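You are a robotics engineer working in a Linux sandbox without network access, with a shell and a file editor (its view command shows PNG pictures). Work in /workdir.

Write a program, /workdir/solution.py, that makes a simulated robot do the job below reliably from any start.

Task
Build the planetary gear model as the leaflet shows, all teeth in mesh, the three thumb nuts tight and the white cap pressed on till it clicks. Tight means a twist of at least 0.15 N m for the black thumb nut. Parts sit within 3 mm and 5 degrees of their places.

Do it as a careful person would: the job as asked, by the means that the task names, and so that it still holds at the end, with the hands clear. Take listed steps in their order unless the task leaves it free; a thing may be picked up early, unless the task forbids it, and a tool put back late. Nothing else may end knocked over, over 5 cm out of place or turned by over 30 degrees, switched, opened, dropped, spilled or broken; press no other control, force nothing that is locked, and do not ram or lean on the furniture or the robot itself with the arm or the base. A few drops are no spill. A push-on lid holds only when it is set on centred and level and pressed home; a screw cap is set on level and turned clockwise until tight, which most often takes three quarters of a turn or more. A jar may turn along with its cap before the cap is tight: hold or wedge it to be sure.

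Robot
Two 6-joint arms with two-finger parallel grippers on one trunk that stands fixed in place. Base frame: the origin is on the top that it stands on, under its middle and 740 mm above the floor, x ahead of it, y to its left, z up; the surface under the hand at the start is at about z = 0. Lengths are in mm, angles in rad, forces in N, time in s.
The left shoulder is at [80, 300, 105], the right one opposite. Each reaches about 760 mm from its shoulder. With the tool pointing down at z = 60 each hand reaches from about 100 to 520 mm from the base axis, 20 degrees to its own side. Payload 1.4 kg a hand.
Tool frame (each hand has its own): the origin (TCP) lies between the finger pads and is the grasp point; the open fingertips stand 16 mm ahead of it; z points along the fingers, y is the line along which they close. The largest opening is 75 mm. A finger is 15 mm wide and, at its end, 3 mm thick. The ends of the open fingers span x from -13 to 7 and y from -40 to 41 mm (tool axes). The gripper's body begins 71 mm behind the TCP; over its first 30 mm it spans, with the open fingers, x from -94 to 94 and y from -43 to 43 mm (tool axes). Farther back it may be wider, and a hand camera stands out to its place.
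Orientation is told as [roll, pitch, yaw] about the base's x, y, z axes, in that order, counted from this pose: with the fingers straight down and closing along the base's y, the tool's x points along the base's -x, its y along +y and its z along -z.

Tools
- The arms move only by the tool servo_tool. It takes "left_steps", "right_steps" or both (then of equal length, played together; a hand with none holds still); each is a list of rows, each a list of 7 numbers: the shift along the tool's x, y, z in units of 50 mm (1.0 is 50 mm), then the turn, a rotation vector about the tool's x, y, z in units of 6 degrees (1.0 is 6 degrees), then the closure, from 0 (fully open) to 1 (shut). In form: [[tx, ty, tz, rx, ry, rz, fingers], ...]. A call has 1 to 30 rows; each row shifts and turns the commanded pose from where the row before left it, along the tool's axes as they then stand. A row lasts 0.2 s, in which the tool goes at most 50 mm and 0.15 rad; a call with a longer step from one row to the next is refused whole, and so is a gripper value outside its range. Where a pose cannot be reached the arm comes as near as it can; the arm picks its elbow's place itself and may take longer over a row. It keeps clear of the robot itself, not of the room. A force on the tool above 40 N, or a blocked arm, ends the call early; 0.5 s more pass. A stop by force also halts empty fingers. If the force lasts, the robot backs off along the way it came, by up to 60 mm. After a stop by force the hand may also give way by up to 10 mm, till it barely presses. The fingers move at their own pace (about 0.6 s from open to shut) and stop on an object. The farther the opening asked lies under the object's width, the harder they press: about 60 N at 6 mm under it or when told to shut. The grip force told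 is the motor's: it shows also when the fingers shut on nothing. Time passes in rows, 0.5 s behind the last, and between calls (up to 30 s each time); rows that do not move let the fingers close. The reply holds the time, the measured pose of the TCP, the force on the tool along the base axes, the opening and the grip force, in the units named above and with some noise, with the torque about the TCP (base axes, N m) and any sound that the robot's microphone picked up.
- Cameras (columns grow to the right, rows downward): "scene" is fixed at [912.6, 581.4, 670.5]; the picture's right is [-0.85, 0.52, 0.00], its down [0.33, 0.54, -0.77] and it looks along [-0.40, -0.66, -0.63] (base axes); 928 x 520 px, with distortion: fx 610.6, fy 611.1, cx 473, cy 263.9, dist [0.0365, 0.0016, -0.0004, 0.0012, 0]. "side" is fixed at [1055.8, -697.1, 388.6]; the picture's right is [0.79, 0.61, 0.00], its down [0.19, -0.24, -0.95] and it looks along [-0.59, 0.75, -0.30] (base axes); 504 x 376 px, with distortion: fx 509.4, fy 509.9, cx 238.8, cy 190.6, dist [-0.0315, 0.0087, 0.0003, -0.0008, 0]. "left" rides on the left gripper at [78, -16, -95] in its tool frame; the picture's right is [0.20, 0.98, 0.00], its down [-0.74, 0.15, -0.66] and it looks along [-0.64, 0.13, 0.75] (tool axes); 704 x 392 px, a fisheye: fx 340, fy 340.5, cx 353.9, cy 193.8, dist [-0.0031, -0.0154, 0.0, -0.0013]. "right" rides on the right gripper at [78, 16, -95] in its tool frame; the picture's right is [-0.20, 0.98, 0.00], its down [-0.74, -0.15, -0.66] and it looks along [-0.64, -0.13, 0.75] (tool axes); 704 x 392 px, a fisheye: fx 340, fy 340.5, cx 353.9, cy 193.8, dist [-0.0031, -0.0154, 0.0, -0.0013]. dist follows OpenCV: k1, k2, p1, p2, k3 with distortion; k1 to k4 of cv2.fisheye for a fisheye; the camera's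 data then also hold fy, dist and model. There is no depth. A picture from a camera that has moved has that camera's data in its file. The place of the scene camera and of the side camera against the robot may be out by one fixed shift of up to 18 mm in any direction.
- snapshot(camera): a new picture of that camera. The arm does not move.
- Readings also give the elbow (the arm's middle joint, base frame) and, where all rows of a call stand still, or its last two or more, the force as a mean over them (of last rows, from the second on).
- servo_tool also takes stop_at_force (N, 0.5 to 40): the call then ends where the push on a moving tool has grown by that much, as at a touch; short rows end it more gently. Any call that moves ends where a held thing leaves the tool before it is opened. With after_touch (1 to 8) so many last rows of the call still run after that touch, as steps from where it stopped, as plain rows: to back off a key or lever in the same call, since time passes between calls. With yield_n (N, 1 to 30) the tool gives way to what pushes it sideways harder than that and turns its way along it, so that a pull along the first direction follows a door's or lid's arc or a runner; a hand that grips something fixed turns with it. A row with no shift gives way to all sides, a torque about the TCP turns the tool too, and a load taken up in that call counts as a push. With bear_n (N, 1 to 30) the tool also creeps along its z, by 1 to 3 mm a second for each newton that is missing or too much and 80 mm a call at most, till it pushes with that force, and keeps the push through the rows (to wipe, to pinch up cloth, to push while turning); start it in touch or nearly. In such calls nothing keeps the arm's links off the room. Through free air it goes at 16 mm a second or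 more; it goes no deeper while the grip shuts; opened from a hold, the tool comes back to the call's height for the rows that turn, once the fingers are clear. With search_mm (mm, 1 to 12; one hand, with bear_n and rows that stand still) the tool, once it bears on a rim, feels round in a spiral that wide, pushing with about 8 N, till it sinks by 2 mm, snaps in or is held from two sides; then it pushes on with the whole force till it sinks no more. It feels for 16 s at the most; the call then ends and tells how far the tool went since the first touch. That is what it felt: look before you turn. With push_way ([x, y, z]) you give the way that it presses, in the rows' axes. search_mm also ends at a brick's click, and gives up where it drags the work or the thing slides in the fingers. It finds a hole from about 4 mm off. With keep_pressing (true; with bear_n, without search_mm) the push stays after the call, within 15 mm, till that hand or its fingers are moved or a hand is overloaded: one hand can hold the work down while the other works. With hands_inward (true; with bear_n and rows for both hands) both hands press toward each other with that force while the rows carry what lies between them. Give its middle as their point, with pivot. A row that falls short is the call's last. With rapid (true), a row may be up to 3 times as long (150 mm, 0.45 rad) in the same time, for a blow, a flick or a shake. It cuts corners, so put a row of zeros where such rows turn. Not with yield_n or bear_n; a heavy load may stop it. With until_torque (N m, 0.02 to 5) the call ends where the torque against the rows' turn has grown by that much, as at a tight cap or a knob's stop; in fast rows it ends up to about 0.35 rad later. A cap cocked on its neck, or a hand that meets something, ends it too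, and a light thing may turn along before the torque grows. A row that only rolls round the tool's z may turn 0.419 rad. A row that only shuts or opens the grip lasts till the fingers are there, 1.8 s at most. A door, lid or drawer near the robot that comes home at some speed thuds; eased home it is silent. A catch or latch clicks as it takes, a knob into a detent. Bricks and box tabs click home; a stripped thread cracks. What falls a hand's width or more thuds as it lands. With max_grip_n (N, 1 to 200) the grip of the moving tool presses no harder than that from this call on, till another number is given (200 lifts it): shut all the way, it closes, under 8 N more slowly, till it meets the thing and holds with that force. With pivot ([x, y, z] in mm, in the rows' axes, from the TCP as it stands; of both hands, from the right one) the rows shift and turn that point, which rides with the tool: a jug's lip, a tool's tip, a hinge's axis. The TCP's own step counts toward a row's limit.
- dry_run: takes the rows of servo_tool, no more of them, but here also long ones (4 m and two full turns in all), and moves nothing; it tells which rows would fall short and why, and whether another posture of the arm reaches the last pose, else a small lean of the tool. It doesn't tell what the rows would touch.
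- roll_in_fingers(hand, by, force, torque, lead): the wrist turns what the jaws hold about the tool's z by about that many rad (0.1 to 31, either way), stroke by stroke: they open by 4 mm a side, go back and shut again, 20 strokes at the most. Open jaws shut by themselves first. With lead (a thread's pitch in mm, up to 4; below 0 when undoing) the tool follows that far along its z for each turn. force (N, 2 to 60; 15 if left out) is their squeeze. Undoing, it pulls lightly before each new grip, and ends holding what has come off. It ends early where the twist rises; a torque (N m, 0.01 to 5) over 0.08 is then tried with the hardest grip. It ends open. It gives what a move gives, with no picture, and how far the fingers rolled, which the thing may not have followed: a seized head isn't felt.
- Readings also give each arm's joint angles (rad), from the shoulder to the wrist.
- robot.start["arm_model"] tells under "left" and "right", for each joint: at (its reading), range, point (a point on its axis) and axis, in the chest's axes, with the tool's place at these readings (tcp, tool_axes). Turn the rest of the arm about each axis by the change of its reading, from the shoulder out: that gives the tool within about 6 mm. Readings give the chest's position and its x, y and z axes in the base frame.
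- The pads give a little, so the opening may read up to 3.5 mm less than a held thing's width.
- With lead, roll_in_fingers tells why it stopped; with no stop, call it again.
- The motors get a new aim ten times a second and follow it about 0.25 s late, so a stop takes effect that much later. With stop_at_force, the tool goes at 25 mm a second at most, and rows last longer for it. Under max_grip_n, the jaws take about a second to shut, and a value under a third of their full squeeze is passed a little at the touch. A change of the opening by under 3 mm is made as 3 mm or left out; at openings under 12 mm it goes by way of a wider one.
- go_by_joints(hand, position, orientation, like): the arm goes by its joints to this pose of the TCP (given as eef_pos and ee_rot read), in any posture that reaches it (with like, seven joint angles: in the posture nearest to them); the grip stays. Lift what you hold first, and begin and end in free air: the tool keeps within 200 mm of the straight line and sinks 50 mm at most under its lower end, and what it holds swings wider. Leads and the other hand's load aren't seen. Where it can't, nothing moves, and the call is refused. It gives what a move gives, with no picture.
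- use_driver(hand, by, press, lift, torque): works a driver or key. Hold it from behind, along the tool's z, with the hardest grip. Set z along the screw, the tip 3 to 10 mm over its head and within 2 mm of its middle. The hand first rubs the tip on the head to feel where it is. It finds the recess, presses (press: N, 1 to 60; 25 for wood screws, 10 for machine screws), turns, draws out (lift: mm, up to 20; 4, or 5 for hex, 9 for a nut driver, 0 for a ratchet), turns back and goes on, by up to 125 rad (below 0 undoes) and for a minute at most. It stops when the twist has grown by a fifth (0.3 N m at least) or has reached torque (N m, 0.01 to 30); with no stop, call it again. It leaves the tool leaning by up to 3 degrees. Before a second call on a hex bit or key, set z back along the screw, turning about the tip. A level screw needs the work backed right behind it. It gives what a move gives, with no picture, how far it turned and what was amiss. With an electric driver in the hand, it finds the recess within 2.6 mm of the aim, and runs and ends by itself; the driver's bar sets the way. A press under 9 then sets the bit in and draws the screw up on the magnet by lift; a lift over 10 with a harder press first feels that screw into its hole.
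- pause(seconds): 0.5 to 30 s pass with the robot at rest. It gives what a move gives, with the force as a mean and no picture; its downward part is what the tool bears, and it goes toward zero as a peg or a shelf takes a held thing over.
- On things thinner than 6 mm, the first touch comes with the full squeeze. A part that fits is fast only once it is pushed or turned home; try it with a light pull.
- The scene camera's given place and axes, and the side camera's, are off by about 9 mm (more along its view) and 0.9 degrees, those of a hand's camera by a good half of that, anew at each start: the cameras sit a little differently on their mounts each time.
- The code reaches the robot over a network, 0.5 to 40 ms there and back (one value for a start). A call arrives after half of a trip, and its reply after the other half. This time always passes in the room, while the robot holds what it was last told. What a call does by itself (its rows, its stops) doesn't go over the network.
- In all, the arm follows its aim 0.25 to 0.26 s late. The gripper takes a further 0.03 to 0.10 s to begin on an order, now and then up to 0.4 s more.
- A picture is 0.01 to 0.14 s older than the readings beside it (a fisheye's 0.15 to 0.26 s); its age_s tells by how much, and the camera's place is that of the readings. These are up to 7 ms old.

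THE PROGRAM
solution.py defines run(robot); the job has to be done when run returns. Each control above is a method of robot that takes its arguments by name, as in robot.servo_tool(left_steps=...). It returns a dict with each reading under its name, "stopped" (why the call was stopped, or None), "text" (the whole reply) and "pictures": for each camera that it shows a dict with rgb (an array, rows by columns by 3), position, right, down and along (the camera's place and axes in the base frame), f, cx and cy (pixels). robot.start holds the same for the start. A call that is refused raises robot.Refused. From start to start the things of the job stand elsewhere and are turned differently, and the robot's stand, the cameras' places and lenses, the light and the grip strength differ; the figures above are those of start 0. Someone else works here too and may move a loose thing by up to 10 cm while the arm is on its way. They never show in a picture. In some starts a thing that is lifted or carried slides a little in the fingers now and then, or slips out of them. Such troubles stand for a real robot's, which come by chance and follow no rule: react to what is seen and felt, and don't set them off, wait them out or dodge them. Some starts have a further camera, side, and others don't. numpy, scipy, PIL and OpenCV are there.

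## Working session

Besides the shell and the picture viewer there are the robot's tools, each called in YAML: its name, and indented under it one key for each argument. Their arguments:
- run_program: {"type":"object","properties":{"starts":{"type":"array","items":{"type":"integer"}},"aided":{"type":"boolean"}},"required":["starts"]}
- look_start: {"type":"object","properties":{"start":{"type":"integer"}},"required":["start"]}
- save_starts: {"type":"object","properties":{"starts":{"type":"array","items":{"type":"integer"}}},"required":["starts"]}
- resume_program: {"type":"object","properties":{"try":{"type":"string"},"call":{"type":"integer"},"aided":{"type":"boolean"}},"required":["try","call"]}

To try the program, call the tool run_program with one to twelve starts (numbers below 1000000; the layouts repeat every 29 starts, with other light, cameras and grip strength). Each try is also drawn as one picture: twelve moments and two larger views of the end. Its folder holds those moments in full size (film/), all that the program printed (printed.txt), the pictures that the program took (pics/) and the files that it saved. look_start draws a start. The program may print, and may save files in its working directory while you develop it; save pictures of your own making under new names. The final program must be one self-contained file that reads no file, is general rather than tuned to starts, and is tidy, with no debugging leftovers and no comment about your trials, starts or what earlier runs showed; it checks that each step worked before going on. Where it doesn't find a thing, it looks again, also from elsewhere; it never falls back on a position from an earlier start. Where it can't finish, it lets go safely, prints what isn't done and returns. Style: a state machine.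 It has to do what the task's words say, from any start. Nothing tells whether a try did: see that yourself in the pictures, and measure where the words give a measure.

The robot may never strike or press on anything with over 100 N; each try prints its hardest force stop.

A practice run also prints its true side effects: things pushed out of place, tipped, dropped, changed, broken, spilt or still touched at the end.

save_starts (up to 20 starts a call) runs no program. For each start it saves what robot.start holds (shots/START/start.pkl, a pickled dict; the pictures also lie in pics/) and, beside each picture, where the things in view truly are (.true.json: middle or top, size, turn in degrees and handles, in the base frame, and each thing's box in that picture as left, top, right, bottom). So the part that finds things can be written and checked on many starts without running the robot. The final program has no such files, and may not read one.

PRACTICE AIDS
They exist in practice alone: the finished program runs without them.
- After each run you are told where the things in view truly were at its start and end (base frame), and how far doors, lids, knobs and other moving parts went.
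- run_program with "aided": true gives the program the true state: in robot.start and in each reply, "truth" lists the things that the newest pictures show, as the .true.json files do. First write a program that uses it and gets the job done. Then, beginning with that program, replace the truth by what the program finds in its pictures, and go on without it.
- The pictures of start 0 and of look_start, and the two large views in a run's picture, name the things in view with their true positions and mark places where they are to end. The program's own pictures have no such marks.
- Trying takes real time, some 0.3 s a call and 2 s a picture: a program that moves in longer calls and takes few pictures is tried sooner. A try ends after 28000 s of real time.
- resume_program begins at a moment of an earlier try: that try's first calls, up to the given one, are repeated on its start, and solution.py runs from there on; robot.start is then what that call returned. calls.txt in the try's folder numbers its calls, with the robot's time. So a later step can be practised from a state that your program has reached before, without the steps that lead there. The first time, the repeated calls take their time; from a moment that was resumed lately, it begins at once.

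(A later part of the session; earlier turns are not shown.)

```bash
cd /workdir; cat src/f_builder.py
```

```text
# ---------------------------------------------------------------- the work, as a state machine

TRAVEL = 110.0            # at this height of the TCP, what the fingers hold clears everything on the board
ASIDE = 130.0             # how far the leaflet is slid out of the working arm's way
FEELS = [(0, 0, 0), (0, 0, 0), (-1, 0, 0), (1, 0, 0), (0, 0, 1.5), (0, 0, -1.5), (-2, 0, 0), (2, 0, 0), (0, 1, 0), (0, -1, 0)]
STROKE = 155.0            # the longest slide with one pinch
SLOPE = (LEAFLET_TOP - LEAFLET_FOOT) / norm(LEAFLET_TOP - LEAFLET_FOOT)


def hand_pose(place, heading, lean):
    return frame(place, hand_axes(heading * DEG, lean * DEG))


def heading_of(tool):
    return np.arctan2(-tool[0, 1], tool[1, 1])


def grasp_pose(part, middle, heading, lean):
    """The tool's pose for holding the part whose underside's middle is given."""
    axes = hand_axes(heading, lean)
    return frame(carry(upright(middle, heading), part.hold - (3, 0, 0)) - axes @ FINGERTIP, axes)


def on_level(pose, eye, height):
    """The upright pose at the given height that lies on the line of sight to the pose."""
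    way = pose[:3, 3] - eye
    return upright(eye + way * (height - eye[2]) / way[2], yaw_of(pose))


class Builder:
    """Each state is a method that returns the next state."""

    def __init__(self, robot):
        self.robot = robot
        self.arms = [Arm(robot, "right"), Arm(robot, "left")]
        self.arm = None
        self.steps = leaflet_steps()
        self.built = []           # (part, pose on the plate)
        self.loose = []           # (part, pose) of what waits on the board
        self.plate = self.scene_camera = self.leaflet = self.leaflet_home = None
        self.gate = self.misses = 0
        self.job = self.spot = self.lean = self.held = self.yaw = self.base = None

    # -- the fixed camera

    def scene(self):
        return View(self.robot.snapshot(camera="scene")["pictures"]["scene"], self.scene_camera)

    def standing(self):
        return [(part.shape, self.plate @ pose) for part, pose in self.built]

    def survey(self):
        """Finds the plate, which from then on is the anchor for all cameras and both arms."""
        view = self.scene()
        spots = view.scan(PLATE_BLOB, np.array([450, 0, BOARD + PLATE_TOP]), (200, 320), 8, 100)
        fits = [view.track(PLATE, spot @ upright((0, 0, 0), turn), spread(6, 8, DEG, 5 * DEG))
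                for spot in spots[:2] for turn in np.arange(4) * np.pi / 2]
        if not fits or max(fit.support for fit in fits) < 0.7:
            raise Trouble("the plate is not in the scene picture")
        seen = max(fits, key=lambda fit: fit.support).pose
        self.plate = on_level(seen, view.pose[:3, 3], BOARD + PLATE_TOP)
        self.scene_camera = self.plate @ inv(seen) @ view.pose
        return self.calibrate

    def calibrate(self):
        """Shows each hand's camera its own fingers and then the plate from several sides."""
        for arm in self.arms:
            s = arm.outwards
            arm.move(hand_pose((330, s * 400, 130), s * 20, 0), hand_pose((250, s * 450, 80), s * 38, -5))
            if not (arm.find_fingers() or arm.find_fingers()):
                raise Trouble(f"the {arm.side} camera does not show the fingers")
            arm.move(hand_pose((330, s * 400, 140), s * 20, 10))
            for x, y, z, heading, lean in ((420, 220, 110, 60, 28), (470, 190, 105, 85, 33), (380, 180, 120, 45, 23)):
                arm.move(hand_pose((x, s * y, z), -s * heading, lean))
                arm.find_plate(arm.look(), self.plate)
            arm.move(hand_pose((400, s * 300, 140), 0, 15))
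            arm.fold(PARKED)
        self.leaflet = self.leaflet_home = self.find_leaflet(self.scene())
        return self.take_stock

    def find_leaflet(self, view, near=None):
        guesses = [near] if near is not None else view.scan(LEAFLET_BLOB, np.array([280, 0, 0]), (96, 240), 8, 60)[:3]
        fits = [view.track(LEAFLET, guess, spread(10, 4, 0.7 * DEG, 3 * DEG), tries=3) for guess in guesses]
        if not fits or max(fit.support for fit in fits) < 0.6:
            if near is None:
                raise Trouble("the leaflet is not in the scene picture")
            return self.find_leaflet(view)
        return on_level(max(fits, key=lambda fit: fit.support).pose, view.pose[:3, 3], 0)

    def is_free(self, part, pose, others):
        """Whether the part could lie there, beside the plate and the other (part, pose) pairs."""
        return (np.abs(carry(inv(self.plate), pose[:3, 3])[:2]).max() > 88 + part.radius
                and all(norm(pose[:2, 3] - place[:2, 3]) > part.radius + other.radius - 8 for other, place in others))

    def take_stock(self):
        """Notes where the parts that are still wanted lie."""
        view, self.loose = self.scene(), []
        for part in sorted(PARTS, key=lambda part: -part.radius):
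            wanted = sum(job.part is part for step in self.steps for job in step)
            middle = np.r_[self.plate[:2, 3] + (25, 0), BOARD + part.rest]
            spots = view.scan(part.blob, middle, (175, 480), 3 if part.radius < 20 else 5, 2 * part.radius)
            self.loose += [(part, spot) for spot in spots if self.is_free(part, spot, self.loose)][:wanted]
        return self.choose_job

    # -- the leaflet's stand, which is in the way of either arm

    def slide_leaflet(self, arm, goal):
        """Pinches the leaflet's top edge and slides its stand along the board to the goal."""
        s = arm.outwards
        arm.fold(ACROSS)
        self.leaflet = self.find_leaflet(self.scene(), self.leaflet)
        way = np.clip(goal[1, 3] - self.leaflet[1, 3], -STROKE, STROKE)
        goal = frame((0, self.leaflet[1, 3] + way - goal[1, 3], 0)) @ goal
        along = s * 35 - way / 2 - self.leaflet[1, 3]
        pinch = frame(LEAFLET_TOP - 10 * SLOPE + (0, np.clip(along, -150, 150), 0),
                      turned([0, np.arctan2(SLOPE[0], SLOPE[2]), 0]) @ hand_axes(-s * 90 * DEG, 35 * DEG))
        arm.move(self.leaflet @ frame(65 * SLOPE) @ pinch)
        arm.move(self.leaflet @ pinch, stride=15)
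        arm.settle(self.leaflet @ pinch, 3, (-3, 3), 2 * DEG, 2 * DEG, tries=4)
        arm.grip(0, 40)
        if arm.opening > 1.2:
            self.leaflet = self.find_leaflet(self.scene(), self.leaflet)
            pinch = inv(self.leaflet) @ arm.tool
            ahead = frame((0, self.leaflet[1, 3] - goal[1, 3], 0)) @ goal
            arm.move(raised(ahead @ pinch, 4), raised(goal @ pinch, 4), goal @ pinch, stride=10)
            self.leaflet = goal
        arm.grip(OPEN)
        arm.move(frame(65 * SLOPE) @ arm.tool, stride=15)
        arm.play([np.r_[ACROSS, FOLDED[1:]]])
        arm.fold(0)
        self.leaflet = self.find_leaflet(self.scene(), self.leaflet)

    def bring_leaflet(self, arm, y):
        goal = upright((self.leaflet_home[0, 3] + 12, y, 0), yaw_of(self.leaflet_home))
        for _ in range(4):
            if norm(self.leaflet[:2, 3] - goal[:2, 3]) > 22:
                self.slide_leaflet(arm, goal)
        if norm(self.leaflet[:2, 3] - goal[:2, 3]) > 30:
            raise Trouble("the leaflet's stand does not slide")

    def withdraw(self, swing):
        """Takes the working arm up and away from the board."""
        arm = self.arm
        arm.travel(hand_pose((400, arm.outwards * 300, 150), 0, 15), TRAVEL + 15, OPEN)
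        arm.fold(swing)

    def change_arms(self):
        """Parks one arm and makes room for the other, which then learns its errors close to the plate."""
        if self.arm:
            self.withdraw(PARKED)
        arm = self.arm = self.arm_for(self.spot)
        s = arm.outwards
        self.bring_leaflet(arm, -s * ASIDE)
        arm.fold(0)
        arm.play([arm.joints_for(hand_pose((400, s * 300, 150), 0, 15))])
        if not self.built or arm.cover[0, 0] > 9:
            for x, y, z, heading, lean in ((0, 0, 115, 35, 30), (30, 45, 110, -10, 30), (-10, 0, 110, 70, 33)):
                arm.move(arm.eased(hand_pose((*self.plate[:2, 3] + (x, s * y), z), -s * heading, lean)))
                arm.find_plate(arm.look(), self.plate, self.standing())
        return self.find_part

    # -- choosing, finding and taking a part

    def arm_for(self, spot):
        return self.arms[int(spot[1, 3] > self.plate[1, 3])]

    def choose_job(self):
        self.steps = [step for step in self.steps if step]
        if not self.steps:
            return self.tidy_up
        part = self.steps[0][0].part
        spots = [spot for other, spot in self.loose if other is part]
        if not spots:
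            raise Trouble(f"no {part.name} is to be seen")
        self.spot = min(spots, key=lambda spot: (self.arm_for(spot) is not (self.arm or self.arms[0]),
                                                 norm(spot[:2, 3] - self.plate[:2, 3])))
        self.loose = [(other, spot) for other, spot in self.loose if spot is not self.spot]
        arm = self.arm_for(self.spot)
        self.job = self.steps[0][0]
        if part is A_BEARING:
            self.job = min(self.steps[0], key=lambda job: norm(carry(self.plate, (*job.slot, 0)) - arm.pivots[0]))
        return self.find_part if arm is self.arm else self.change_arms

    def slot_heading(self):
        """The hand's heading at the slot: of those that the job allows, the nearest to the arm's own."""
        bearing = self.arm.bearing_to(carry(self.plate, (*self.job.slot, 0)))
        if self.job.headings is None:
            return bearing
        turns = wrap(self.job.headings + yaw_of(self.plate) - bearing)
        return bearing + turns[np.abs(turns).argmin()]

    def pick_heading(self):
        bearing = self.arm.bearing_to(self.spot[:3, 3])
        if self.job.part is THE_CARRIER:
            return bearing + wrap(yaw_of(self.spot) - bearing, 120 * DEG)
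        return bearing

    def least_lean(self):
        """The least lean of the fingers at which the arm has room both at the part and at its slot."""
        job, heading = self.job, self.slot_heading()
        swing = {THE_WHEEL: 30, A_PLANET: 9}.get(job.part, 4) * DEG
        top = carry(self.plate, (*job.slot, job.gates[0][0] + 4))
        poses = [(self.spot[:3, 3] + 10 * UP, self.pick_heading()), (top, heading - swing), (top, heading + swing)]
        for lean in np.arange(20, 45) * DEG:
            if all(self.arm.room(grasp_pose(job.part, place, way, lean)) > 0.14 for place, way in poses):
                return lean
        raise Trouble(f"the {job.part.name} is out of the {self.arm.side} arm's reach")

    def grasp_at(self, height):
        return raised(grasp_pose(self.job.part, self.spot[:3, 3], self.pick_heading(), self.lean), height)

    def find_part(self):
        """Looks for the part from above the place where it was last seen."""
        arm, part = self.arm, self.job.part
        self.lean = self.least_lean()
        arm.travel(self.grasp_at(50), TRAVEL, OPEN)
        view = arm.look()
        spots = view.scan(part.blob, np.r_[self.spot[:2, 3], BOARD + part.rest], (129, 129), 3, 2 * part.radius)
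        for spot in sorted(spots, key=lambda spot: norm(spot[:3, 3] - self.spot[:3, 3])):
            fit = view.track(part.shape, spot, spread(4, 3, 0.4 * DEG, 5 * DEG), turn_known=part is THE_CARRIER)
            if fit.support > 0.5 and self.is_free(part, fit.pose, []):
                moved = norm(fit.pose[:2, 3] - self.spot[:2, 3])
                self.spot = upright(fit.pose[:3, 3], yaw_of(fit.pose))
                return self.take_part if moved < 20 else self.find_part
        raise Trouble(f"the {part.name} is not where it was")

    def take_part(self):
        arm, part = self.arm, self.job.part
        arm.move(self.grasp_at(14), stride=10, opening=min(OPEN, part.width + 22))
        fit = arm.look().track(part.shape, self.spot, spread(2, 2, 0.4 * DEG, 2 * DEG))
        if fit.support < 0.5:
            return self.find_part
        self.spot = upright(fit.pose[:3, 3], yaw_of(fit.pose))
        arm.move(self.grasp_at(6), stride=4)
        if part.hold[2] > 0 or part.rest:
            arm.settle(self.grasp_at(0), 1.2, (-1, 1), yaw=2 * DEG, point=FINGERTIP)
        else:
            arm.settle(self.grasp_at(0), 1.2, (1, 7), yaw=2 * DEG, point=FINGERTIP)
            arm.lower(1 - arm.miss(self.grasp_at(0), arm.joints)[0][2], 1)
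        self.held = inv(arm.tool) @ self.spot
        arm.grip(0, part.squeeze)
        arm.move(raised(arm.tool, 12), stride=6)
        self.see_held(arm.look(), 2.5)
        return self.carry_part

    def see_held(self, view, doubt):
        """Measures how the part sits in the fingers."""
        arm, part = self.arm, self.job.part
        if abs(arm.opening + 1 - part.width) < 4:
            for size in (doubt, 3 * doubt):
                fit = view.track(part.shape, arm.tool @ self.held, spread(size, size, size * DEG, 2 * size * DEG),
                                 [(PLATE, self.plate)] + self.standing())
                if fit.support > 0.5:
                    self.held = inv(arm.tool) @ fit.pose
                    return
        raise Trouble(f"the {part.name} is not in the fingers")

    # -- fitting it

    def tool_for(self, height, turn=0.0):
        """The tool's pose that has the held part at this height above its slot."""
        return self.base @ self.job.at(height, self.yaw + turn) @ inv(self.held)

    def offset(self):
        """Where the held part is: off the slot's axis (x, y) and above the plate (z)."""
        return carry(inv(self.base), (self.arm.tool @ self.held)[:3, 3]) - (*self.job.slot, 0)

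    def sight(self):
        """Measures the plate and the held part in one picture."""
        arm, view = self.arm, self.arm.look()
        fit = arm.find_plate(view, self.plate, self.standing() + [(self.job.part.shape, arm.tool @ self.held)])
        if fit is None:
            raise Trouble("the plate does not show in the hand's picture")
        self.base = fit.pose
        self.see_held(view, 1)
        return view

    def free_yaw(self):
        """The part's turn on the plate when the hand has its heading at the slot."""
        tool = self.base @ inv(self.held)
        return wrap(self.slot_heading() - heading_of(tool))

    def carry_part(self):
        self.base = self.plate
        self.yaw = self.free_yaw()
        self.arm.travel(self.tool_for(max(self.job.gates[0][0], STUD_TOP) + 14), TRAVEL)
        view = self.sight()
        self.yaw = self.meshing_yaw(view, self.free_yaw())
        self.gate, self.misses = 0, 0
        return self.line_up

    def gear_yaw(self, view, index, shape=None):
        """Measures the turn of a gear that is on the plate."""
        part, pose = self.built[index]
        others = [(PLATE, self.base), (self.job.part.shape, self.arm.tool @ self.held)]
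        others += [(other.shape, self.base @ place) for other, place in self.built if place is not pose]
        fit = view.track(shape or part.shape, self.base @ pose, spread(0.4, 0.4, 0.3 * DEG, DEG), others, False, 0)
        return yaw_of(inv(self.base) @ fit.pose)

    def meshing_yaw(self, view, yaw):
        """The turn nearest to the given one at which the held part fits those on the plate."""
        part, kinds = self.job.part, [part for part, _ in self.built]
        if part is A_PLANET and THE_SUN in kinds:
            return yaw + wrap(-self.gear_yaw(view, kinds.index(THE_SUN)) - yaw, 24 * DEG)
        if part is THE_RING:
            phases = [np.exp(15j * self.gear_yaw(view, k)) for k, kind in enumerate(kinds) if kind is A_PLANET]
            return yaw + wrap(np.angle(sum(phases)) / 45 + 4 * DEG - yaw, 8 * DEG)
        if part is THE_CARRIER:
            return yaw + wrap(-yaw, 120 * DEG)
        if part is THE_WHEEL:
            return yaw + wrap(self.gear_yaw(view, kinds.index(THE_SUN), SHANK) - yaw, 60 * DEG)
        return yaw

    def line_up(self):
        """Brings the part to hover just over the next gate, by sight."""
        arm, (height, play) = self.arm, self.job.gates[self.gate]
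        if self.offset()[2] > height + 13:
            arm.move(self.tool_for(height + 7), stride=5)
            self.sight()
        feel = FEELS[self.misses % len(FEELS)]
        aside = frame(turned(heading_of(arm.tool) * UP) @ (*feel[:2], 0))
        for _ in range(4):
            goal = aside @ self.tool_for(height, feel[2] * self.job.twist)
            arm.settle(goal, play, (1, 4 + 2 * play), yaw=self.job.twist, point=self.held[:3, 3])
            if play > 0.9:
                break
            self.sight()
            miss = arm.miss_below(aside @ self.tool_for(height), self.held[:3, 3])[0]
            if norm(miss[:2]) < play + 0.2:
                break
        return self.pass_gate

    def pass_gate(self):
        """Lowers the part with a light push; where it stays on top, it is tried again a little to one side."""
        arm, height = self.arm, self.job.gates[self.gate][0]
        arm.lower(self.offset()[2] - height + 3, 3)
        if self.offset()[2] > height - 2.5 and not self.job.part.hold[:2].any():
            arm.press(raised(arm.tool, -2), (arm.tool @ self.held)[:3, 3], 10)
        else:
            arm.relax()
        self.sight()
        if self.offset()[2] > height - 1.8:
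            self.misses += 1
            if self.misses >= len(FEELS):
                raise Trouble(f"the {self.job.part.name} does not go on")
            return self.line_up
        self.gate, self.misses = sum(self.offset()[2] < level - 1.8 for level, _ in self.job.gates), 0
        return self.line_up if self.gate < len(self.job.gates) else self.push_home

    def push_home(self):
        arm, job = self.arm, self.job
        for force in job.pushes:
            arm.press(self.tool_for(job.seat), carry(self.base, (*job.slot, job.seat)), force)
            self.sight()
            if self.offset()[2] < job.seat + 1:
                break
        return self.screw_nut if job.part is A_NUT else self.let_go

    def screw_nut(self):
        return self.let_go

    def let_go(self):
        arm, job = self.arm, self.job
        pose = arm.tool @ self.held
        arm.grip(job.part.width + 10)
        arm.move(arm.eased(raised(arm.tool, 25)), stride=6)
        view = arm.look()
        fit = arm.find_plate(view, self.plate, self.standing() + [(job.part.shape, pose)])
        self.base = fit.pose if fit else self.base
        fit = view.track(job.part.shape, pose, spread(1, 2, DEG, 3 * DEG), [(PLATE, self.base)] + self.standing())
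        self.built.append((job.part, inv(self.base) @ fit.pose))
        self.steps[0].remove(job)
        return self.choose_job

    # -- the end

    def tidy_up(self):
        """Puts the leaflet back and takes the hands away."""
        self.withdraw(0)
        self.bring_leaflet(self.arm, self.leaflet_home[1, 3])
        self.arm.fold(PARKED)
```

```bash
cd /workdir; cat solution.py; cat dev/dv.py; cat dev/lg.sh; cat dev/build.sh
```

```text
import sys; sys.path.insert(0,'/workdir/dev')
from dv import *
def screw_nut(b):
    n=startno(); a=b.arm; z=b.job.seat; lean=35*DEG
    rate={8:.14,9:.24,10:.33}.get(n,.24)
    def pose(z,t): return grasp_pose(A_NUT,carry(b.base,(*b.job.slot,z)),be+t,lean)
    be=a.bearing_to(carry(b.base,(*b.job.slot,0)))
    half=next(h for h in np.arange(38,10,-2)*DEG if min(a.room(pose(z,t)) for t in(h,-h))>.1); N=int(2*half/rate)+1
    print('half',half/DEG,N); opt=dict(rapid=True) if rate>.14 else {}
    a.grip(34); a.move(pose(z,0),stride=10); trim=np.zeros(3); total=0; t0=0; hard=0
    for k in range(50):
        a.swing([frame(trim*(i+1)/N)@pose(z,t) for i,t in enumerate(np.linspace(t0,half,N+1)[1:])],34,**opt)
        m=a.miss(pose(z,half),a.joints)[0]; trim+=.6*m[:3]; mb=m
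        if norm(m[:3])>3: a.settle(pose(z,half),2,(-2,2),2*DEG,4*DEG,point=FINGERTIP); m=a.miss(pose(z,half),a.joints)[0]
        way=polar(1,be+half); off=frame(-way*(way@m[:3])-m[2]*UP)@pose(z,half); c=carry(b.base,(*b.job.slot,z)); stop=''
        try: a.swing([swung(off,c,-t*UP) for t in np.linspace(0,2*half,N+1)[1:]],[22,22,21,20,19,18,16,16][hard],**opt)
        except Trouble as e: stop=str(e)
        m=a.miss(swung(off,c,-2*half*UP),a.joints)[0]; t0=wrap(heading_of(a.tool)-be); total+=half-t0; z=max(b.job.seat-total/2/np.pi*.9,26.7)
        print('   %d back'%k,mb[:3],mb[3:]/DEG,'turn',m[:3],m[3:]/DEG,'M',a.moment,'F',a.force,'w',a.opening,a.squeeze,'tot %.0f'%(total/DEG),stop,flush=True)
        if a.moment[2]>.22 or stop or hard: hard+=1
        if k%8==7 or hard:
            v=a.look(); print('   M',a.moment,truth(b))
        if hard>=(7 if n==9 and len(b.built)==1 else 2): break
    b.held=inv(a.tool)@b.base@b.job.at(z)
    return b.let_go
Builder.screw_nut=screw_nut
def run(robot):
    n=startno(); ck=None
    def setup(b):
        S=leaflet_steps(); keep=None
        if n in(8,9,10): b.steps=[S[4],S[5] if n!=10 else S[5][::-1]]
        if n in(12,13): b.steps=[S[0][:1],S[1],S[6],S[7]]; keep=1
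        if n in(14,15): b.steps=[S[0][1:],S[2],S[3]]; keep=-1
        if n in(14,15):
            g=Builder.meshing_yaw
            Builder.meshing_yaw=lambda s,v,y: y+wrap(-y,24*DEG) if s.job.part is A_PLANET else g(s,v,y)
        if n==0: S[2]=S[2][2:]; b.steps=S[2:]; b.job=S[2][0]
        if keep:
            f=Builder.take_stock
            def take_stock(s):
                t=s.steps; s.steps=leaflet_steps(); r=f(s); s.steps=t; s.loose=[(p,T) for p,T in s.loose if T[1,3]*keep>0]; return r
            Builder.take_stock=take_stock
    if n==0: ck='/workdir/runs/019_start0/ck/0733_find_part.pkl'
    drive(robot,setup,ck,budget=3600)
import sys,os,pickle,time,glob,io; sys.path.insert(0,'/workdir/dev')
import sol
from sol import *
np.set_printoptions(precision=2,suppress=True,linewidth=200)
NAMES={id(v):k for k,v in vars(sol).items() if isinstance(v,(Shape,Part,Blob))}
def pp(T): return '%s r%s'%(T[:3,3],turn_of(T[:3,:3])/DEG)
def sd(c): return np.sqrt(np.diag(c))/np.array([1,1,1,DEG,DEG,DEG])
def errs(a): return '%s %s | %s %s'%(a.errors[:3],a.errors[3:9]/DEG,a.errors[9:12],a.errors[12:]/DEG)
class P(pickle.Pickler):
    def persistent_id(s,o):
        if isinstance(o,Log): return 'robot'
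        return NAMES.get(id(o))
class U(pickle.Unpickler):
    robot=None
    def persistent_load(s,k): return s.robot if k=='robot' else getattr(sol,k)
def dump(o,f): P(f).dump(o); f.flush()
def load(f,robot=None):
    u=U(open(f,'rb') if isinstance(f,str) else f); u.robot=robot; return u.load()
def loadall(name):
    out=[]
    with open(name,'rb') as f:
        while True:
            try: out.append(load(f))
            except (EOFError,pickle.UnpicklingError): return out
class Log:
    """wraps the robot, keeps every reply (without pixels)"""
    def __init__(s,robot,n=0,budget=1e9):
        s.r=robot; s.start=robot.start; s.Refused=robot.Refused; s.f=open('log.pkl','wb'); s.n=n; s.t0=time.time(); s.budget=budget; s.time=0; s.truth=None
    def __getattr__(s,name):
        if name.startswith('__'): raise AttributeError(name)
        def f(**kw):
            if time.time()-s.t0>s.budget: raise SystemError('dev budget')
            t=time.time(); o=getattr(s.r,name)(**kw); s.n+=1; s.time=o.get('time_s',s.time); s.truth=o.get('truth',s.truth)
            e={k:v for k,v in o.items() if k!='pictures'}; e['real']=time.time()-t
            dump((s.n,name,kw,e),s.f)
            for l in o.get('text','').split('\n'):
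                if name!='snapshot' and l.strip() and not l.startswith(('left_','right_','time_s','chest','left joints','right joints','stops so','truth')): print('  [%d] %s'%(s.n,l[:220]))
            for p in o.get('pictures',{}).values(): p['call']=s.n
            return o
        return f
FITS=[None]
def hook():
    FITS[0]=open('fits.pkl','wb'); os.makedirs('im',exist_ok=True)
    init,track,blank=View.__init__,View.track,View.blank_fingers
    def i2(s,pic,pose=None):
        init(s,pic,pose); s.call=pic.get('call',0); s.meta={k:v for k,v in pic.items() if k!='rgb'}; s.fingers=None
        cv2.imwrite('im/%04d.png'%s.call,np.asarray(pic['rgb'])[...,::-1])
    def b2(s,tool,opening): blank(s,tool,opening); s.fingers=(inv(s.pose)@tool,opening)
    def t2(s,shape,pose,cover,others=(),*a,**k):
        f=track(s,shape,pose,cover,others,*a,**k)
        dump(dict(call=s.call,meta=s.meta,cam=s.pose,fingers=s.fingers,shape=shape if id(shape) in NAMES else None,start=pose,cover=cover,others=[o for o in others if id(o[0]) in NAMES],args=(a,k),fit=f),FITS[0])
        d=step_between(pose,f.pose); print('    #%d %s %.2f/%d %s d%s %s'%(s.call,NAMES.get(id(shape),'?'),f.support,f.count,f.pose[:3,3],d[:3],d[3:]/DEG)); return f
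    View.__init__,View.track,View.blank_fingers=i2,t2,b2
    settle=Arm.settle
    def s2(a,goal,*x,**k):
        n=a.robot.n; ok=settle(a,goal,*x,**k); m=a.miss_below(goal,k.get('point',np.zeros(3)))[0]; print('    settle',ok,a.robot.n-n,m[:3],m[3:]/DEG,'q2 %.2f'%a.joints[2]); return ok
    Arm.settle=s2
    sight=Builder.sight
    def g2(b,*x,**k):
        v=sight(b,*x,**k); T=inv(b.base)@b.arm.tool@b.held; print('   => %d off'%b.robot.n,b.offset(),'tip',T[:2,2]/DEG,'yaw %.1f'%(wrap(yaw_of(T)-b.yaw)/DEG),'F',b.arm.force,'w',b.arm.opening,truth(b)); return v
    Builder.sight=g2
def truth(b):
    tr=b.robot.truth
    if not tr or b.job is None: return ''
    base=[t for t in tr if 'base' in t['name']]; key={'hand wheel':'wheel','white cap':'cap','carrier':'carrier'}.get(b.job.part.name,b.job.part.name)
    c=[t for t in tr if key in t['name']]
    if not c or not base: return ''
    B=np.array(base[0]['centre']); s=B[:2]+b.job.slot; t=min(c,key=lambda t:norm(t['centre'][:2]-s))
    return 'TRUE %s z %.1f yaw %s tilt %s base %s'%(t['centre'][:2]-s,t['foot_top_z'][0]-base[0]['foot_top_z'][0]-PLATE_TOP,t['yaw'],t['tilt'],B)
def viewof(run,r):
    pic=dict(r['meta']); pic['rgb']=cv2.imread('%s/im/%04d.png'%(run,r['call']))[...,::-1]; v=View(pic,r['cam'])
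    if r['fingers'] is not None: v.blank_fingers(r['cam']@r['fingers'][0],r['fingers'][1])
    return v
def drive(robot,setup=None,ckpt=None,budget=1e9,state=None,stop=None):
    r=Log(robot,budget=budget); hook(); os.makedirs('ck',exist_ok=True)
    if ckpt: r.n,name,b=load(ckpt,r); st=getattr(b,state or name)
    else: b=Builder(r); st=b.survey
    if setup: setup(b)
    try:
        while st:
            with open('ck/%04d_%s.pkl'%(r.n,st.__name__),'wb') as f: dump((r.n,st.__name__,b),f)
            print('## %d %s %s t=%.0f real=%.0f'%(r.n,st.__name__,'%s %s'%(b.job.part.name,b.job.slot) if b.job else '',r.time,time.time()-r.t0),flush=True)
            if stop and stop(b,st.__name__): break
            st=b.advance(st) if hasattr(b,'advance') else st()
    except Exception as e:
        import traceback; print(traceback.format_exc()[-500:])
    print('END call',r.n,'t=%.0f real=%.0f'%(r.time,time.time()-r.t0)); print(' '*1500)
    return b
def startno(): return int(os.getcwd().split('start')[-1])
#!/bin/bash
# lg.sh RUN fromcall tocall [all]
grep -v '^ *$' /workdir/runs/$1/printed.txt | awk -v a=$2 -v b=$3 '/^## /{n=$2} n>=a&&n<=b' | if [ -z "$4" ]; then grep -v '^    #'; else cat; fi | sed 's/ base \[460. -20.  34.\]//; s/  */ /g' | cut -c1-170
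#!/bin/bash
cat /workdir/src/[a-z]_*.py > /workdir/dev/sol.py
```

```bash
cd /workdir; dev/lg.sh 020_start8 0 100 all | tail -30; echo; dev/lg.sh 020_start12 60 2000 | head -150
```

```text
 #4 OPEN_FINGERS 0.98/112 [ 247.79 -446.86 93.48] d[ 4.78 0.75 -12.32] [ 0.09 -0.18 0.27]
 #8 PLATE 0.93/296 [447.73 -15.76 8.69] d[-5.34 34.93 -9.71] [-0.44 2.12 3.94]
 #11 PLATE 0.95/362 [458.9 -52.46 24.09] d[ 5.72 -1.8 5.69] [ 0.78 -0.31 -0.45]
 #14 PLATE 0.90/359 [456.36 -51.07 19.19] d[ 3.18 -0.41 0.79] [ 0.04 0.01 -0.27]
 #19 OPEN_FINGERS 0.99/112 [251.14 446.66 86.13] d[-0.11 -3.99 -4.98] [-0.01 -0.09 0.08]
 #23 PLATE 0.95/281 [457.2 -29.25 22.53] d[ 4.09 21.41 4.13] [-1.35 -0.73 -2.15]
 #26 PLATE 0.94/298 [451.86 -49.53 19.99] d[-1.31 1.15 1.59] [0.02 0.02 0.41]
 #29 PLATE 0.97/288 [455.43 -48.99 19.36] d[2.26 1.68 0.96] [-0.2 -0.12 0.35]
 #32 LEAFLET 1.00/288 [288.96 -47.15 3.01] d[16.96 0.85 3.01] [ 0.08 -0.8 0.35]
 #32 LEAFLET 0.72/288 [287.64 61.58 2.86] d[ 7.64 37.58 2.86] [ 0.38 -0.7 -0.13]
 #32 LEAFLET 1.00/288 [288.92 -47.21 2.99] d[ 3.08 66.89 2.99] [ 0.17 -0.8 12.35]
## 32 take_stock t=47 real=60
## 33 choose_job t=47 real=63
## 33 change_arms carrier [0 0] t=47 real=63
 #35 LEAFLET 1.00/288 [289.13 -47.01 3.12] d[3.3 3.06 3.12] [ 0.07 -0.82 -0. ]
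 settle True 0 [ 1.13 -2.6 -2. ] [-0.07 -0.41 -0.24] q2 1.86
 #39 LEAFLET 0.99/288 [289.74 -46.83 3.36] d[3.84 3.19 3.36] [ 0.12 -0.75 -0.12]
 #45 LEAFLET 1.00/288 [ 306.45 -122.81 3.25] d[8.64 7.14 3.25] [ 0.06 -0.77 0.53]
 #50 PLATE 0.86/236 [453.22 -49.97 22.69] d[0.05 0.7 4.29] [-0.41 -0.22 0.22]
 #53 PLATE 0.88/137 [454.24 -47.26 19.5 ] d[1.07 3.41 1.1 ] [ 0.07 -0.28 0.37]
 #56 PLATE 0.87/218 [453.1 -52.35 19.6 ] d[-0.09 -1.68 1.2 ] [-0.3 -0.03 0.05]
## 56 find_part carrier [0 0] t=89 real=114
Traceback (most recent call last):
 File "/workdir/dev/dv.py", line 84, in drive
 st=b.advance(st) if hasattr(b,'advance') else st()
 ~~^^
 File "/workdir/dev/sol.py", line 1079, in find_part
 raise Trouble(f"the {part.name} is not where it was")
sol.Trouble: the carrier is not where it was
END call 59 t=94 real=121

## 70 carry_part bearing [0 0] t=108 real=168
 => 73 off [-2.25 -3.96 56.55] tip [0.06 0.39] yaw -0.7 F [ 4.3 -3.8 2.7] w 26.7 TRUE [-2. -4.] z 55.6 yaw 73.0 tilt 0
## 73 line_up bearing [0 0] t=112 real=175
 => 76 off [-2.59 -2. 17.45] tip [ 0.67 -0.06] yaw -0.3 F [ 2.1 -1.5 0.1] w 26.7 TRUE [-2. -2.] z 16.6 yaw 73.0 tilt 1
 settle True 4 [ 0.05 0.19 -1.88] [-0.69 -0.04 3.04] q2 0.90
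 => 82 off [ 1.1 0.77 18.71] tip [-0.26 -0.77] yaw -2.9 F [ 1.5 -1.4 0.2] w 26.7 TRUE [2. 0.] z 17.6 yaw 70.0 tilt 1
 settle True 2 [ 0.04 0.21 -2.28] [-0.47 -0.31 1.18] q2 0.90
 => 86 off [ 0.27 -0.34 18.76] tip [ 0.06 -0.34] yaw -1.1 F [ 1.1 -0.5 -0.3] w 26.7 TRUE [ 1. -1.] z 18.6 yaw 72.0 tilt 0
## 86 pass_gate bearing [0 0] t=123 real=196
 => 91 off [-0.52 0.26 14.78] tip [ 0.55 -0.67] yaw -1.2 F [-4.7 3.8 -3. ] w 26.7 TRUE [0. 0.] z 13.6 yaw 72.0 tilt 1
## 91 line_up bearing [0 0] t=128 real=218
 settle False 12 [ 0.34 -0.25 0.69] [-0.41 -0.48 0.7 ] q2 0.90
 => 105 off [-0.28 0.27 14.9 ] tip [ 0.66 -0.53] yaw -0.6 F [-3.3 2.4 -2.9] w 26.7 TRUE [0. 0.] z 14.6 yaw 73.0 tilt 1
## 105 pass_gate bearing [0 0] t=141 real=272
 => 110 off [-0.31 0.25 14.91] tip [ 0.67 -0.54] yaw -0.6 F [-1.1 0.4 -1. ] w 26.7 TRUE [0. 0.] z 14.6 yaw 73.0 tilt 1
## 110 line_up bearing [0 0] t=146 real=295
 settle True 3 [ 0.26 0.01 -2.07] [-0.78 -0.43 1.65] q2 0.90
 => 115 off [ 0.2 0.66 17.67] tip [ 0.46 -0.83] yaw -1.5 F [-3.4 1.4 -0.8] w 26.7 TRUE [1. 0.] z 18.6 yaw 71.0 tilt 1 base [459. -19. 35.]
 settle True 3 [-0.11 0.06 -1.86] [-0.78 -0.81 0.72] q2 0.90
 => 120 off [-0.62 0.31 18.38] tip [ 0.67 -0.69] yaw -0.7 F [-0.1 1. -1.3] w 26.7 TRUE [ 0. -1.] z 18.6 yaw 72.0 tilt 1 base [459. -19. 35.]
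## 120 pass_gate bearing [0 0] t=154 real=317
 => 125 off [-0.69 0.57 14.72] tip [ 0.55 -0.58] yaw -0.7 F [-4.9 3.6 -3.6] w 26.7 TRUE [-1. 0.] z 13.6 yaw 72.0 tilt 1
## 125 line_up bearing [0 0] t=159 real=339
 settle False 12 [ 1.18 -1.16 0.31] [-0.26 -0.04 0.55] q2 0.92
 => 139 off [-0.63 0.48 15.22] tip [ 0.03 -0.06] yaw -0.6 F [-3.6 2.9 -2.9] w 26.7 TRUE [0. 0.] z 14.6 yaw 72.0 tilt 0
 settle True 2 [-0.29 0.08 -3.57] [0.38 0.38 0.63] q2 0.92
 => 143 off [ 0.49 -0.28 18.8 ] tip [-0.79 0.72] yaw -0.6 F [-3.9 2.6 -2.7] w 26.7 TRUE [0. 0.] z 18.6 yaw 72.0 tilt 1 base [461. -21. 35.]
 settle True 2 [-0.26 0.03 -2.64] [0.69 0.73 0.61] q2 0.92
 => 147 off [ 1.64 -0.94 19.03] tip [-0.9 0.88] yaw -0.6 F [ 0.8 -0.5 0.2] w 26.7 TRUE [ 1. -1.] z 18.6 yaw 72.0 tilt 1 base [461. -21. 35.]
## 147 pass_gate bearing [0 0] t=178 real=401
 => 152 off [-0.15 0.29 14.73] tip [-0.22 -0.08] yaw -0.6 F [-0.4 1. -0.6] w 26.7 TRUE [ 0. -1.] z 14.6 yaw 72.0 tilt 0 base [461. -20. 34.]
## 152 line_up bearing [0 0] t=183 real=425
 settle True 4 [-0.18 0.26 -2.7 ] [0.52 0.27 3.2 ] q2 0.93
 => 158 off [ 2.03 -0.16 19.2 ] tip [-0.57 0.86] yaw 4.3 F [-2. 1.7 -1.9] w 26.7 TRUE [ 3. -1.] z 18.6 yaw 77.0 tilt 1 base [459. -20. 34.]
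 settle True 3 [ 0.36 -0.07 -2.32] [ 0.95 -0.3 1.44] q2 0.93
 => 163 off [-0.57 -0.52 19.01] tip [0.15 0.93] yaw 6.1 F [ 1.3 -0.5 -0.3] w 26.7 TRUE [ 1. -1.] z 18.6 yaw 79.0 tilt 1 base [459. -20. 34.]
 settle False 12 [-0.28 0.34 -3.06] [ 0.75 -0.14 1.88] q2 0.93
 => 177 off [ 0.52 -0.92 19.35] tip [-0.02 1.06] yaw 5.5 F [ 0.3 0.6 -0.4] w 26.7 TRUE [ 1. -1.] z 18.6 yaw 79.0 tilt 1 base [459. -20. 34.]
 settle True 3 [-0.25 -0.08 -2.6 ] [ 0.69 -0.21 2.31] q2 0.92
 => 182 off [ 0.44 -0.3 19.49] tip [-0.07 0.91] yaw 5.1 F [-3. 2.4 -2.8] w 26.7 TRUE [ 1. -1.] z 18.6 yaw 78.0 tilt 1 base [459. -20. 34.]
## 182 pass_gate bearing [0 0] t=209 real=483
 => 187 off [-0.49 0.36 14.55] tip [0.77 0.35] yaw 5.1 F [-4.4 3.1 -2.6] w 26.7 TRUE [0. 0.] z 13.6 yaw 78.0 tilt 1
## 187 push_home bearing [0 0] t=214 real=506
 => 192 off [-1.44 0.6 2.4 ] tip [ 0.36 -0.1 ] yaw 2.2 F [-1.4 2.3 -1.7] w 26.7 TRUE [0. 0.] z 1.6 yaw 75.0 tilt 0
## 192 let_go bearing [0 0] t=220 real=547
## 196 choose_job bearing [0 0] t=224 real=554
## 196 find_part sun gear [0 0] t=224 real=554
## 199 take_part sun gear [0 0] t=228 real=560
 settle True 5 [-0.5 -0.53 0.88] [-0.2 -0.78 -0.93] q2 1.97
## 212 carry_part sun gear [0 0] t=243 real=580
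 => 215 off [ 3.62 -1.02 59.35] tip [-0.9 0.88] yaw 0.2 F [-3.9 3. -2.7] w 49.4 TRUE [ 2. -1.] z 58.6 yaw 79.0 tilt 1
## 215 line_up sun gear [0 0] t=247 real=588
 => 218 off [-1.25 2.32 14.63] tip [ 0.93 -0.59] yaw 0.4 F [ 1. 0.5 -0.9] w 49.4 TRUE [-1. 1.] z 13.6 yaw 79.0 tilt 1
 settle True 2 [-0.46 -0.79 -5.69] [ 0.02 -0.63 -1.24] q2 0.88
## 220 pass_gate sun gear [0 0] t=253 real=598
 => 225 off [-0.6 0.42 5.41] tip [ 1.28 -0.82] yaw 1.2 F [ 0.1 0.1 -0.3] w 49.4 TRUE [0. 0.] z 3.6 yaw 79.0 tilt 2
## 225 push_home sun gear [0 0] t=258 real=610
 => 230 off [-0.29 0.49 3.09] tip [ 0.46 -0.07] yaw 1.2 F [-0.9 -0.1 -1.4] w 49.4 TRUE [0. 0.] z 2.6 yaw 79.0 tilt 0
## 230 let_go sun gear [0 0] t=264 real=642
## 234 choose_job sun gear [0 0] t=268 real=649
## 234 find_part hand wheel [0 0] t=268 real=649
## 237 find_part hand wheel [0 0] t=272 real=656
## 240 take_part hand wheel [0 0] t=275 real=660
 settle True 3 [0.32 0.57 0.52] [-0.51 -0.43 0.51] q2 1.20
## 251 carry_part hand wheel [0 0] t=288 real=678
 => 254 off [-1.24 -1.88 83.15] tip [-0.74 0.65] yaw -0.4 F [-4. 2.7 -1.5] w 52.4 TRUE [-2. -2.] z 81.6 yaw 72.0 tilt 1
## 254 line_up hand wheel [0 0] t=292 real=684
 => 257 off [ 1.71 1.19 73.96] tip [-0.54 0.35] yaw -0.1 F [-0.9 1.3 -0.1] w 52.4 TRUE [1. 1.] z 73.6 yaw 79.0 tilt 1
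 settle True 3 [ 0.48 0.53 -5.25] [-0.08 -0.85 -0.32] q2 0.86
## 260 pass_gate hand wheel [0 0] t=299 real=695
 => 265 off [-1.27 -1.52 55.36] tip [ 1.47 -0.3 ] yaw 0.2 F [-0.7 1.5 -1.1] w 52.4 TRUE [-2. -2.] z 54.6 yaw 79.0 tilt 1
## 265 line_up hand wheel [0 0] t=303 real=710
 settle True 5 [ 0.22 -0.39 -2.43] [-0.95 -1.19 -0.06] q2 0.87
 => 272 off [-0.2 -0.37 56.33] tip [ 0.96 -0.71] yaw -0.0 F [-1.8 1.3 -1.2] w 52.4 TRUE [-1. -1.] z 55.6 yaw 79.0 tilt 1
## 272 pass_gate hand wheel [0 0] t=309 real=720
 => 277 off [ 0.26 -0.58 41.43] tip [ 2.01 -1.83] yaw -0.1 F [-0.5 0. -1.1] w 52.4 TRUE [ 0. -1.] z 39.6 yaw 79.0 tilt 3
## 277 push_home hand wheel [0 0] t=314 real=743
 => 282 off [-0.01 -0.15 41.07] tip [ 0.17 -0.21] yaw -0.0 F [-0.9 0.6 -0.7] w 52.4 TRUE [ 0. -1.] z 40.6 yaw 79.0 tilt 0
## 282 let_go hand wheel [0 0] t=321 real=769
## 286 choose_job hand wheel [0 0] t=325 real=775
## 286 find_part white cap [0 0] t=325 real=775
## 289 take_part white cap [0 0] t=329 real=780
 settle True 7 [-0.43 0.36 0.56] [-0.82 -0.66 0.57] q2 1.60
## 304 carry_part white cap [0 0] t=346 real=810
 => 307 off [ 0.4 -4.13 82.99] tip [-0.92 0.92] yaw 0.1 F [-7.3 5.9 -4. ] w 18.9 TRUE [ 0. -5.] z 82.6 yaw 60.0 tilt 2
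## 307 line_up white cap [0 0] t=350 real=818
 => 310 off [-1.72 -1.27 63.88] tip [ 0.36 -0.03] yaw -0.3 F [-0.8 0.4 -2. ] w 18.9 TRUE [-2. -2.] z 63.6 yaw 60.0 tilt 0
 settle True 2 [ 0.17 -0.04 -1.82] [-0.86 0.1 2.73] q2 0.75
 => 314 off [ 0.2 0.25 63.99] tip [-0.49 -0.34] yaw -2.8 F [ 0. -0.2 -0.1] w 18.9 TRUE [ 0. -1.] z 63.6 yaw 58.0 tilt 1
## 314 pass_gate white cap [0 0] t=356 real=828
 => 319 off [ 1.29 -0.68 57.04] tip [ 0.04 -1.08] yaw -2.7 F [-1.9 2. -2.3] w 18.9 TRUE [ 1. -2.] z 56.6 yaw 58.0 tilt 2
## 319 push_home white cap [0 0] t=361 real=851
 => 324 off [ 1.31 -0.39 57.55] tip [-0.75 0.18] yaw -0.7 F [-0.3 0. -0.8] w 18.9 TRUE [ 1. -1.] z 56.6 yaw 60.0 tilt 1
 [325] heard: snap
 => 329 off [ 0.71 -0.17 55.3 ] tip [-0.23 0.12] yaw -0.7 F [ 5.1 -4.5 2.6] w 18.9 TRUE [ 0. -1.] z 54.6 yaw 60.0 tilt 1
 => 334 off [ 0.64 -0.28 55.4 ] tip [-0.02 0.35] yaw -0.7 F [-3.2 3.4 -2. ] w 18.9 TRUE [ 0. -1.] z 54.6 yaw 60.0 tilt 1
 [335] stopped in row 10 (left hand): the arm was blocked (hand on something outside); the commanded pose is now the measured one
 => 339 off [-0.29 -0.84 55.66] tip [-0.06 0.31] yaw -0.5 F [-4.7 4.4 -0.7] w 18.9 TRUE [ 0. -1.] z 54.6 yaw 61.0 tilt 1
 [340] stopped in row 8 (left hand): the arm was blocked (hand on something outside); the commanded pose is now the measured one
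 => 344 off [-0.42 -0.95 55.78] tip [-0.12 0.3 ] yaw -0.6 F [-2.1 1.8 1.4] w 18.9 TRUE [ 0. -1.] z 54.6 yaw 61.0 tilt 1
## 344 let_go white cap [0 0] t=391 real=1018
## 348 choose_job white cap [0 0] t=396 real=1026
## 348 tidy_up white cap [0 0] t=396 real=1026
 settle False 4 [0.55 1.41 4.55] [-0.6 -2.58 0.34] q2 1.60
END call 367 t=430 real=1066
```

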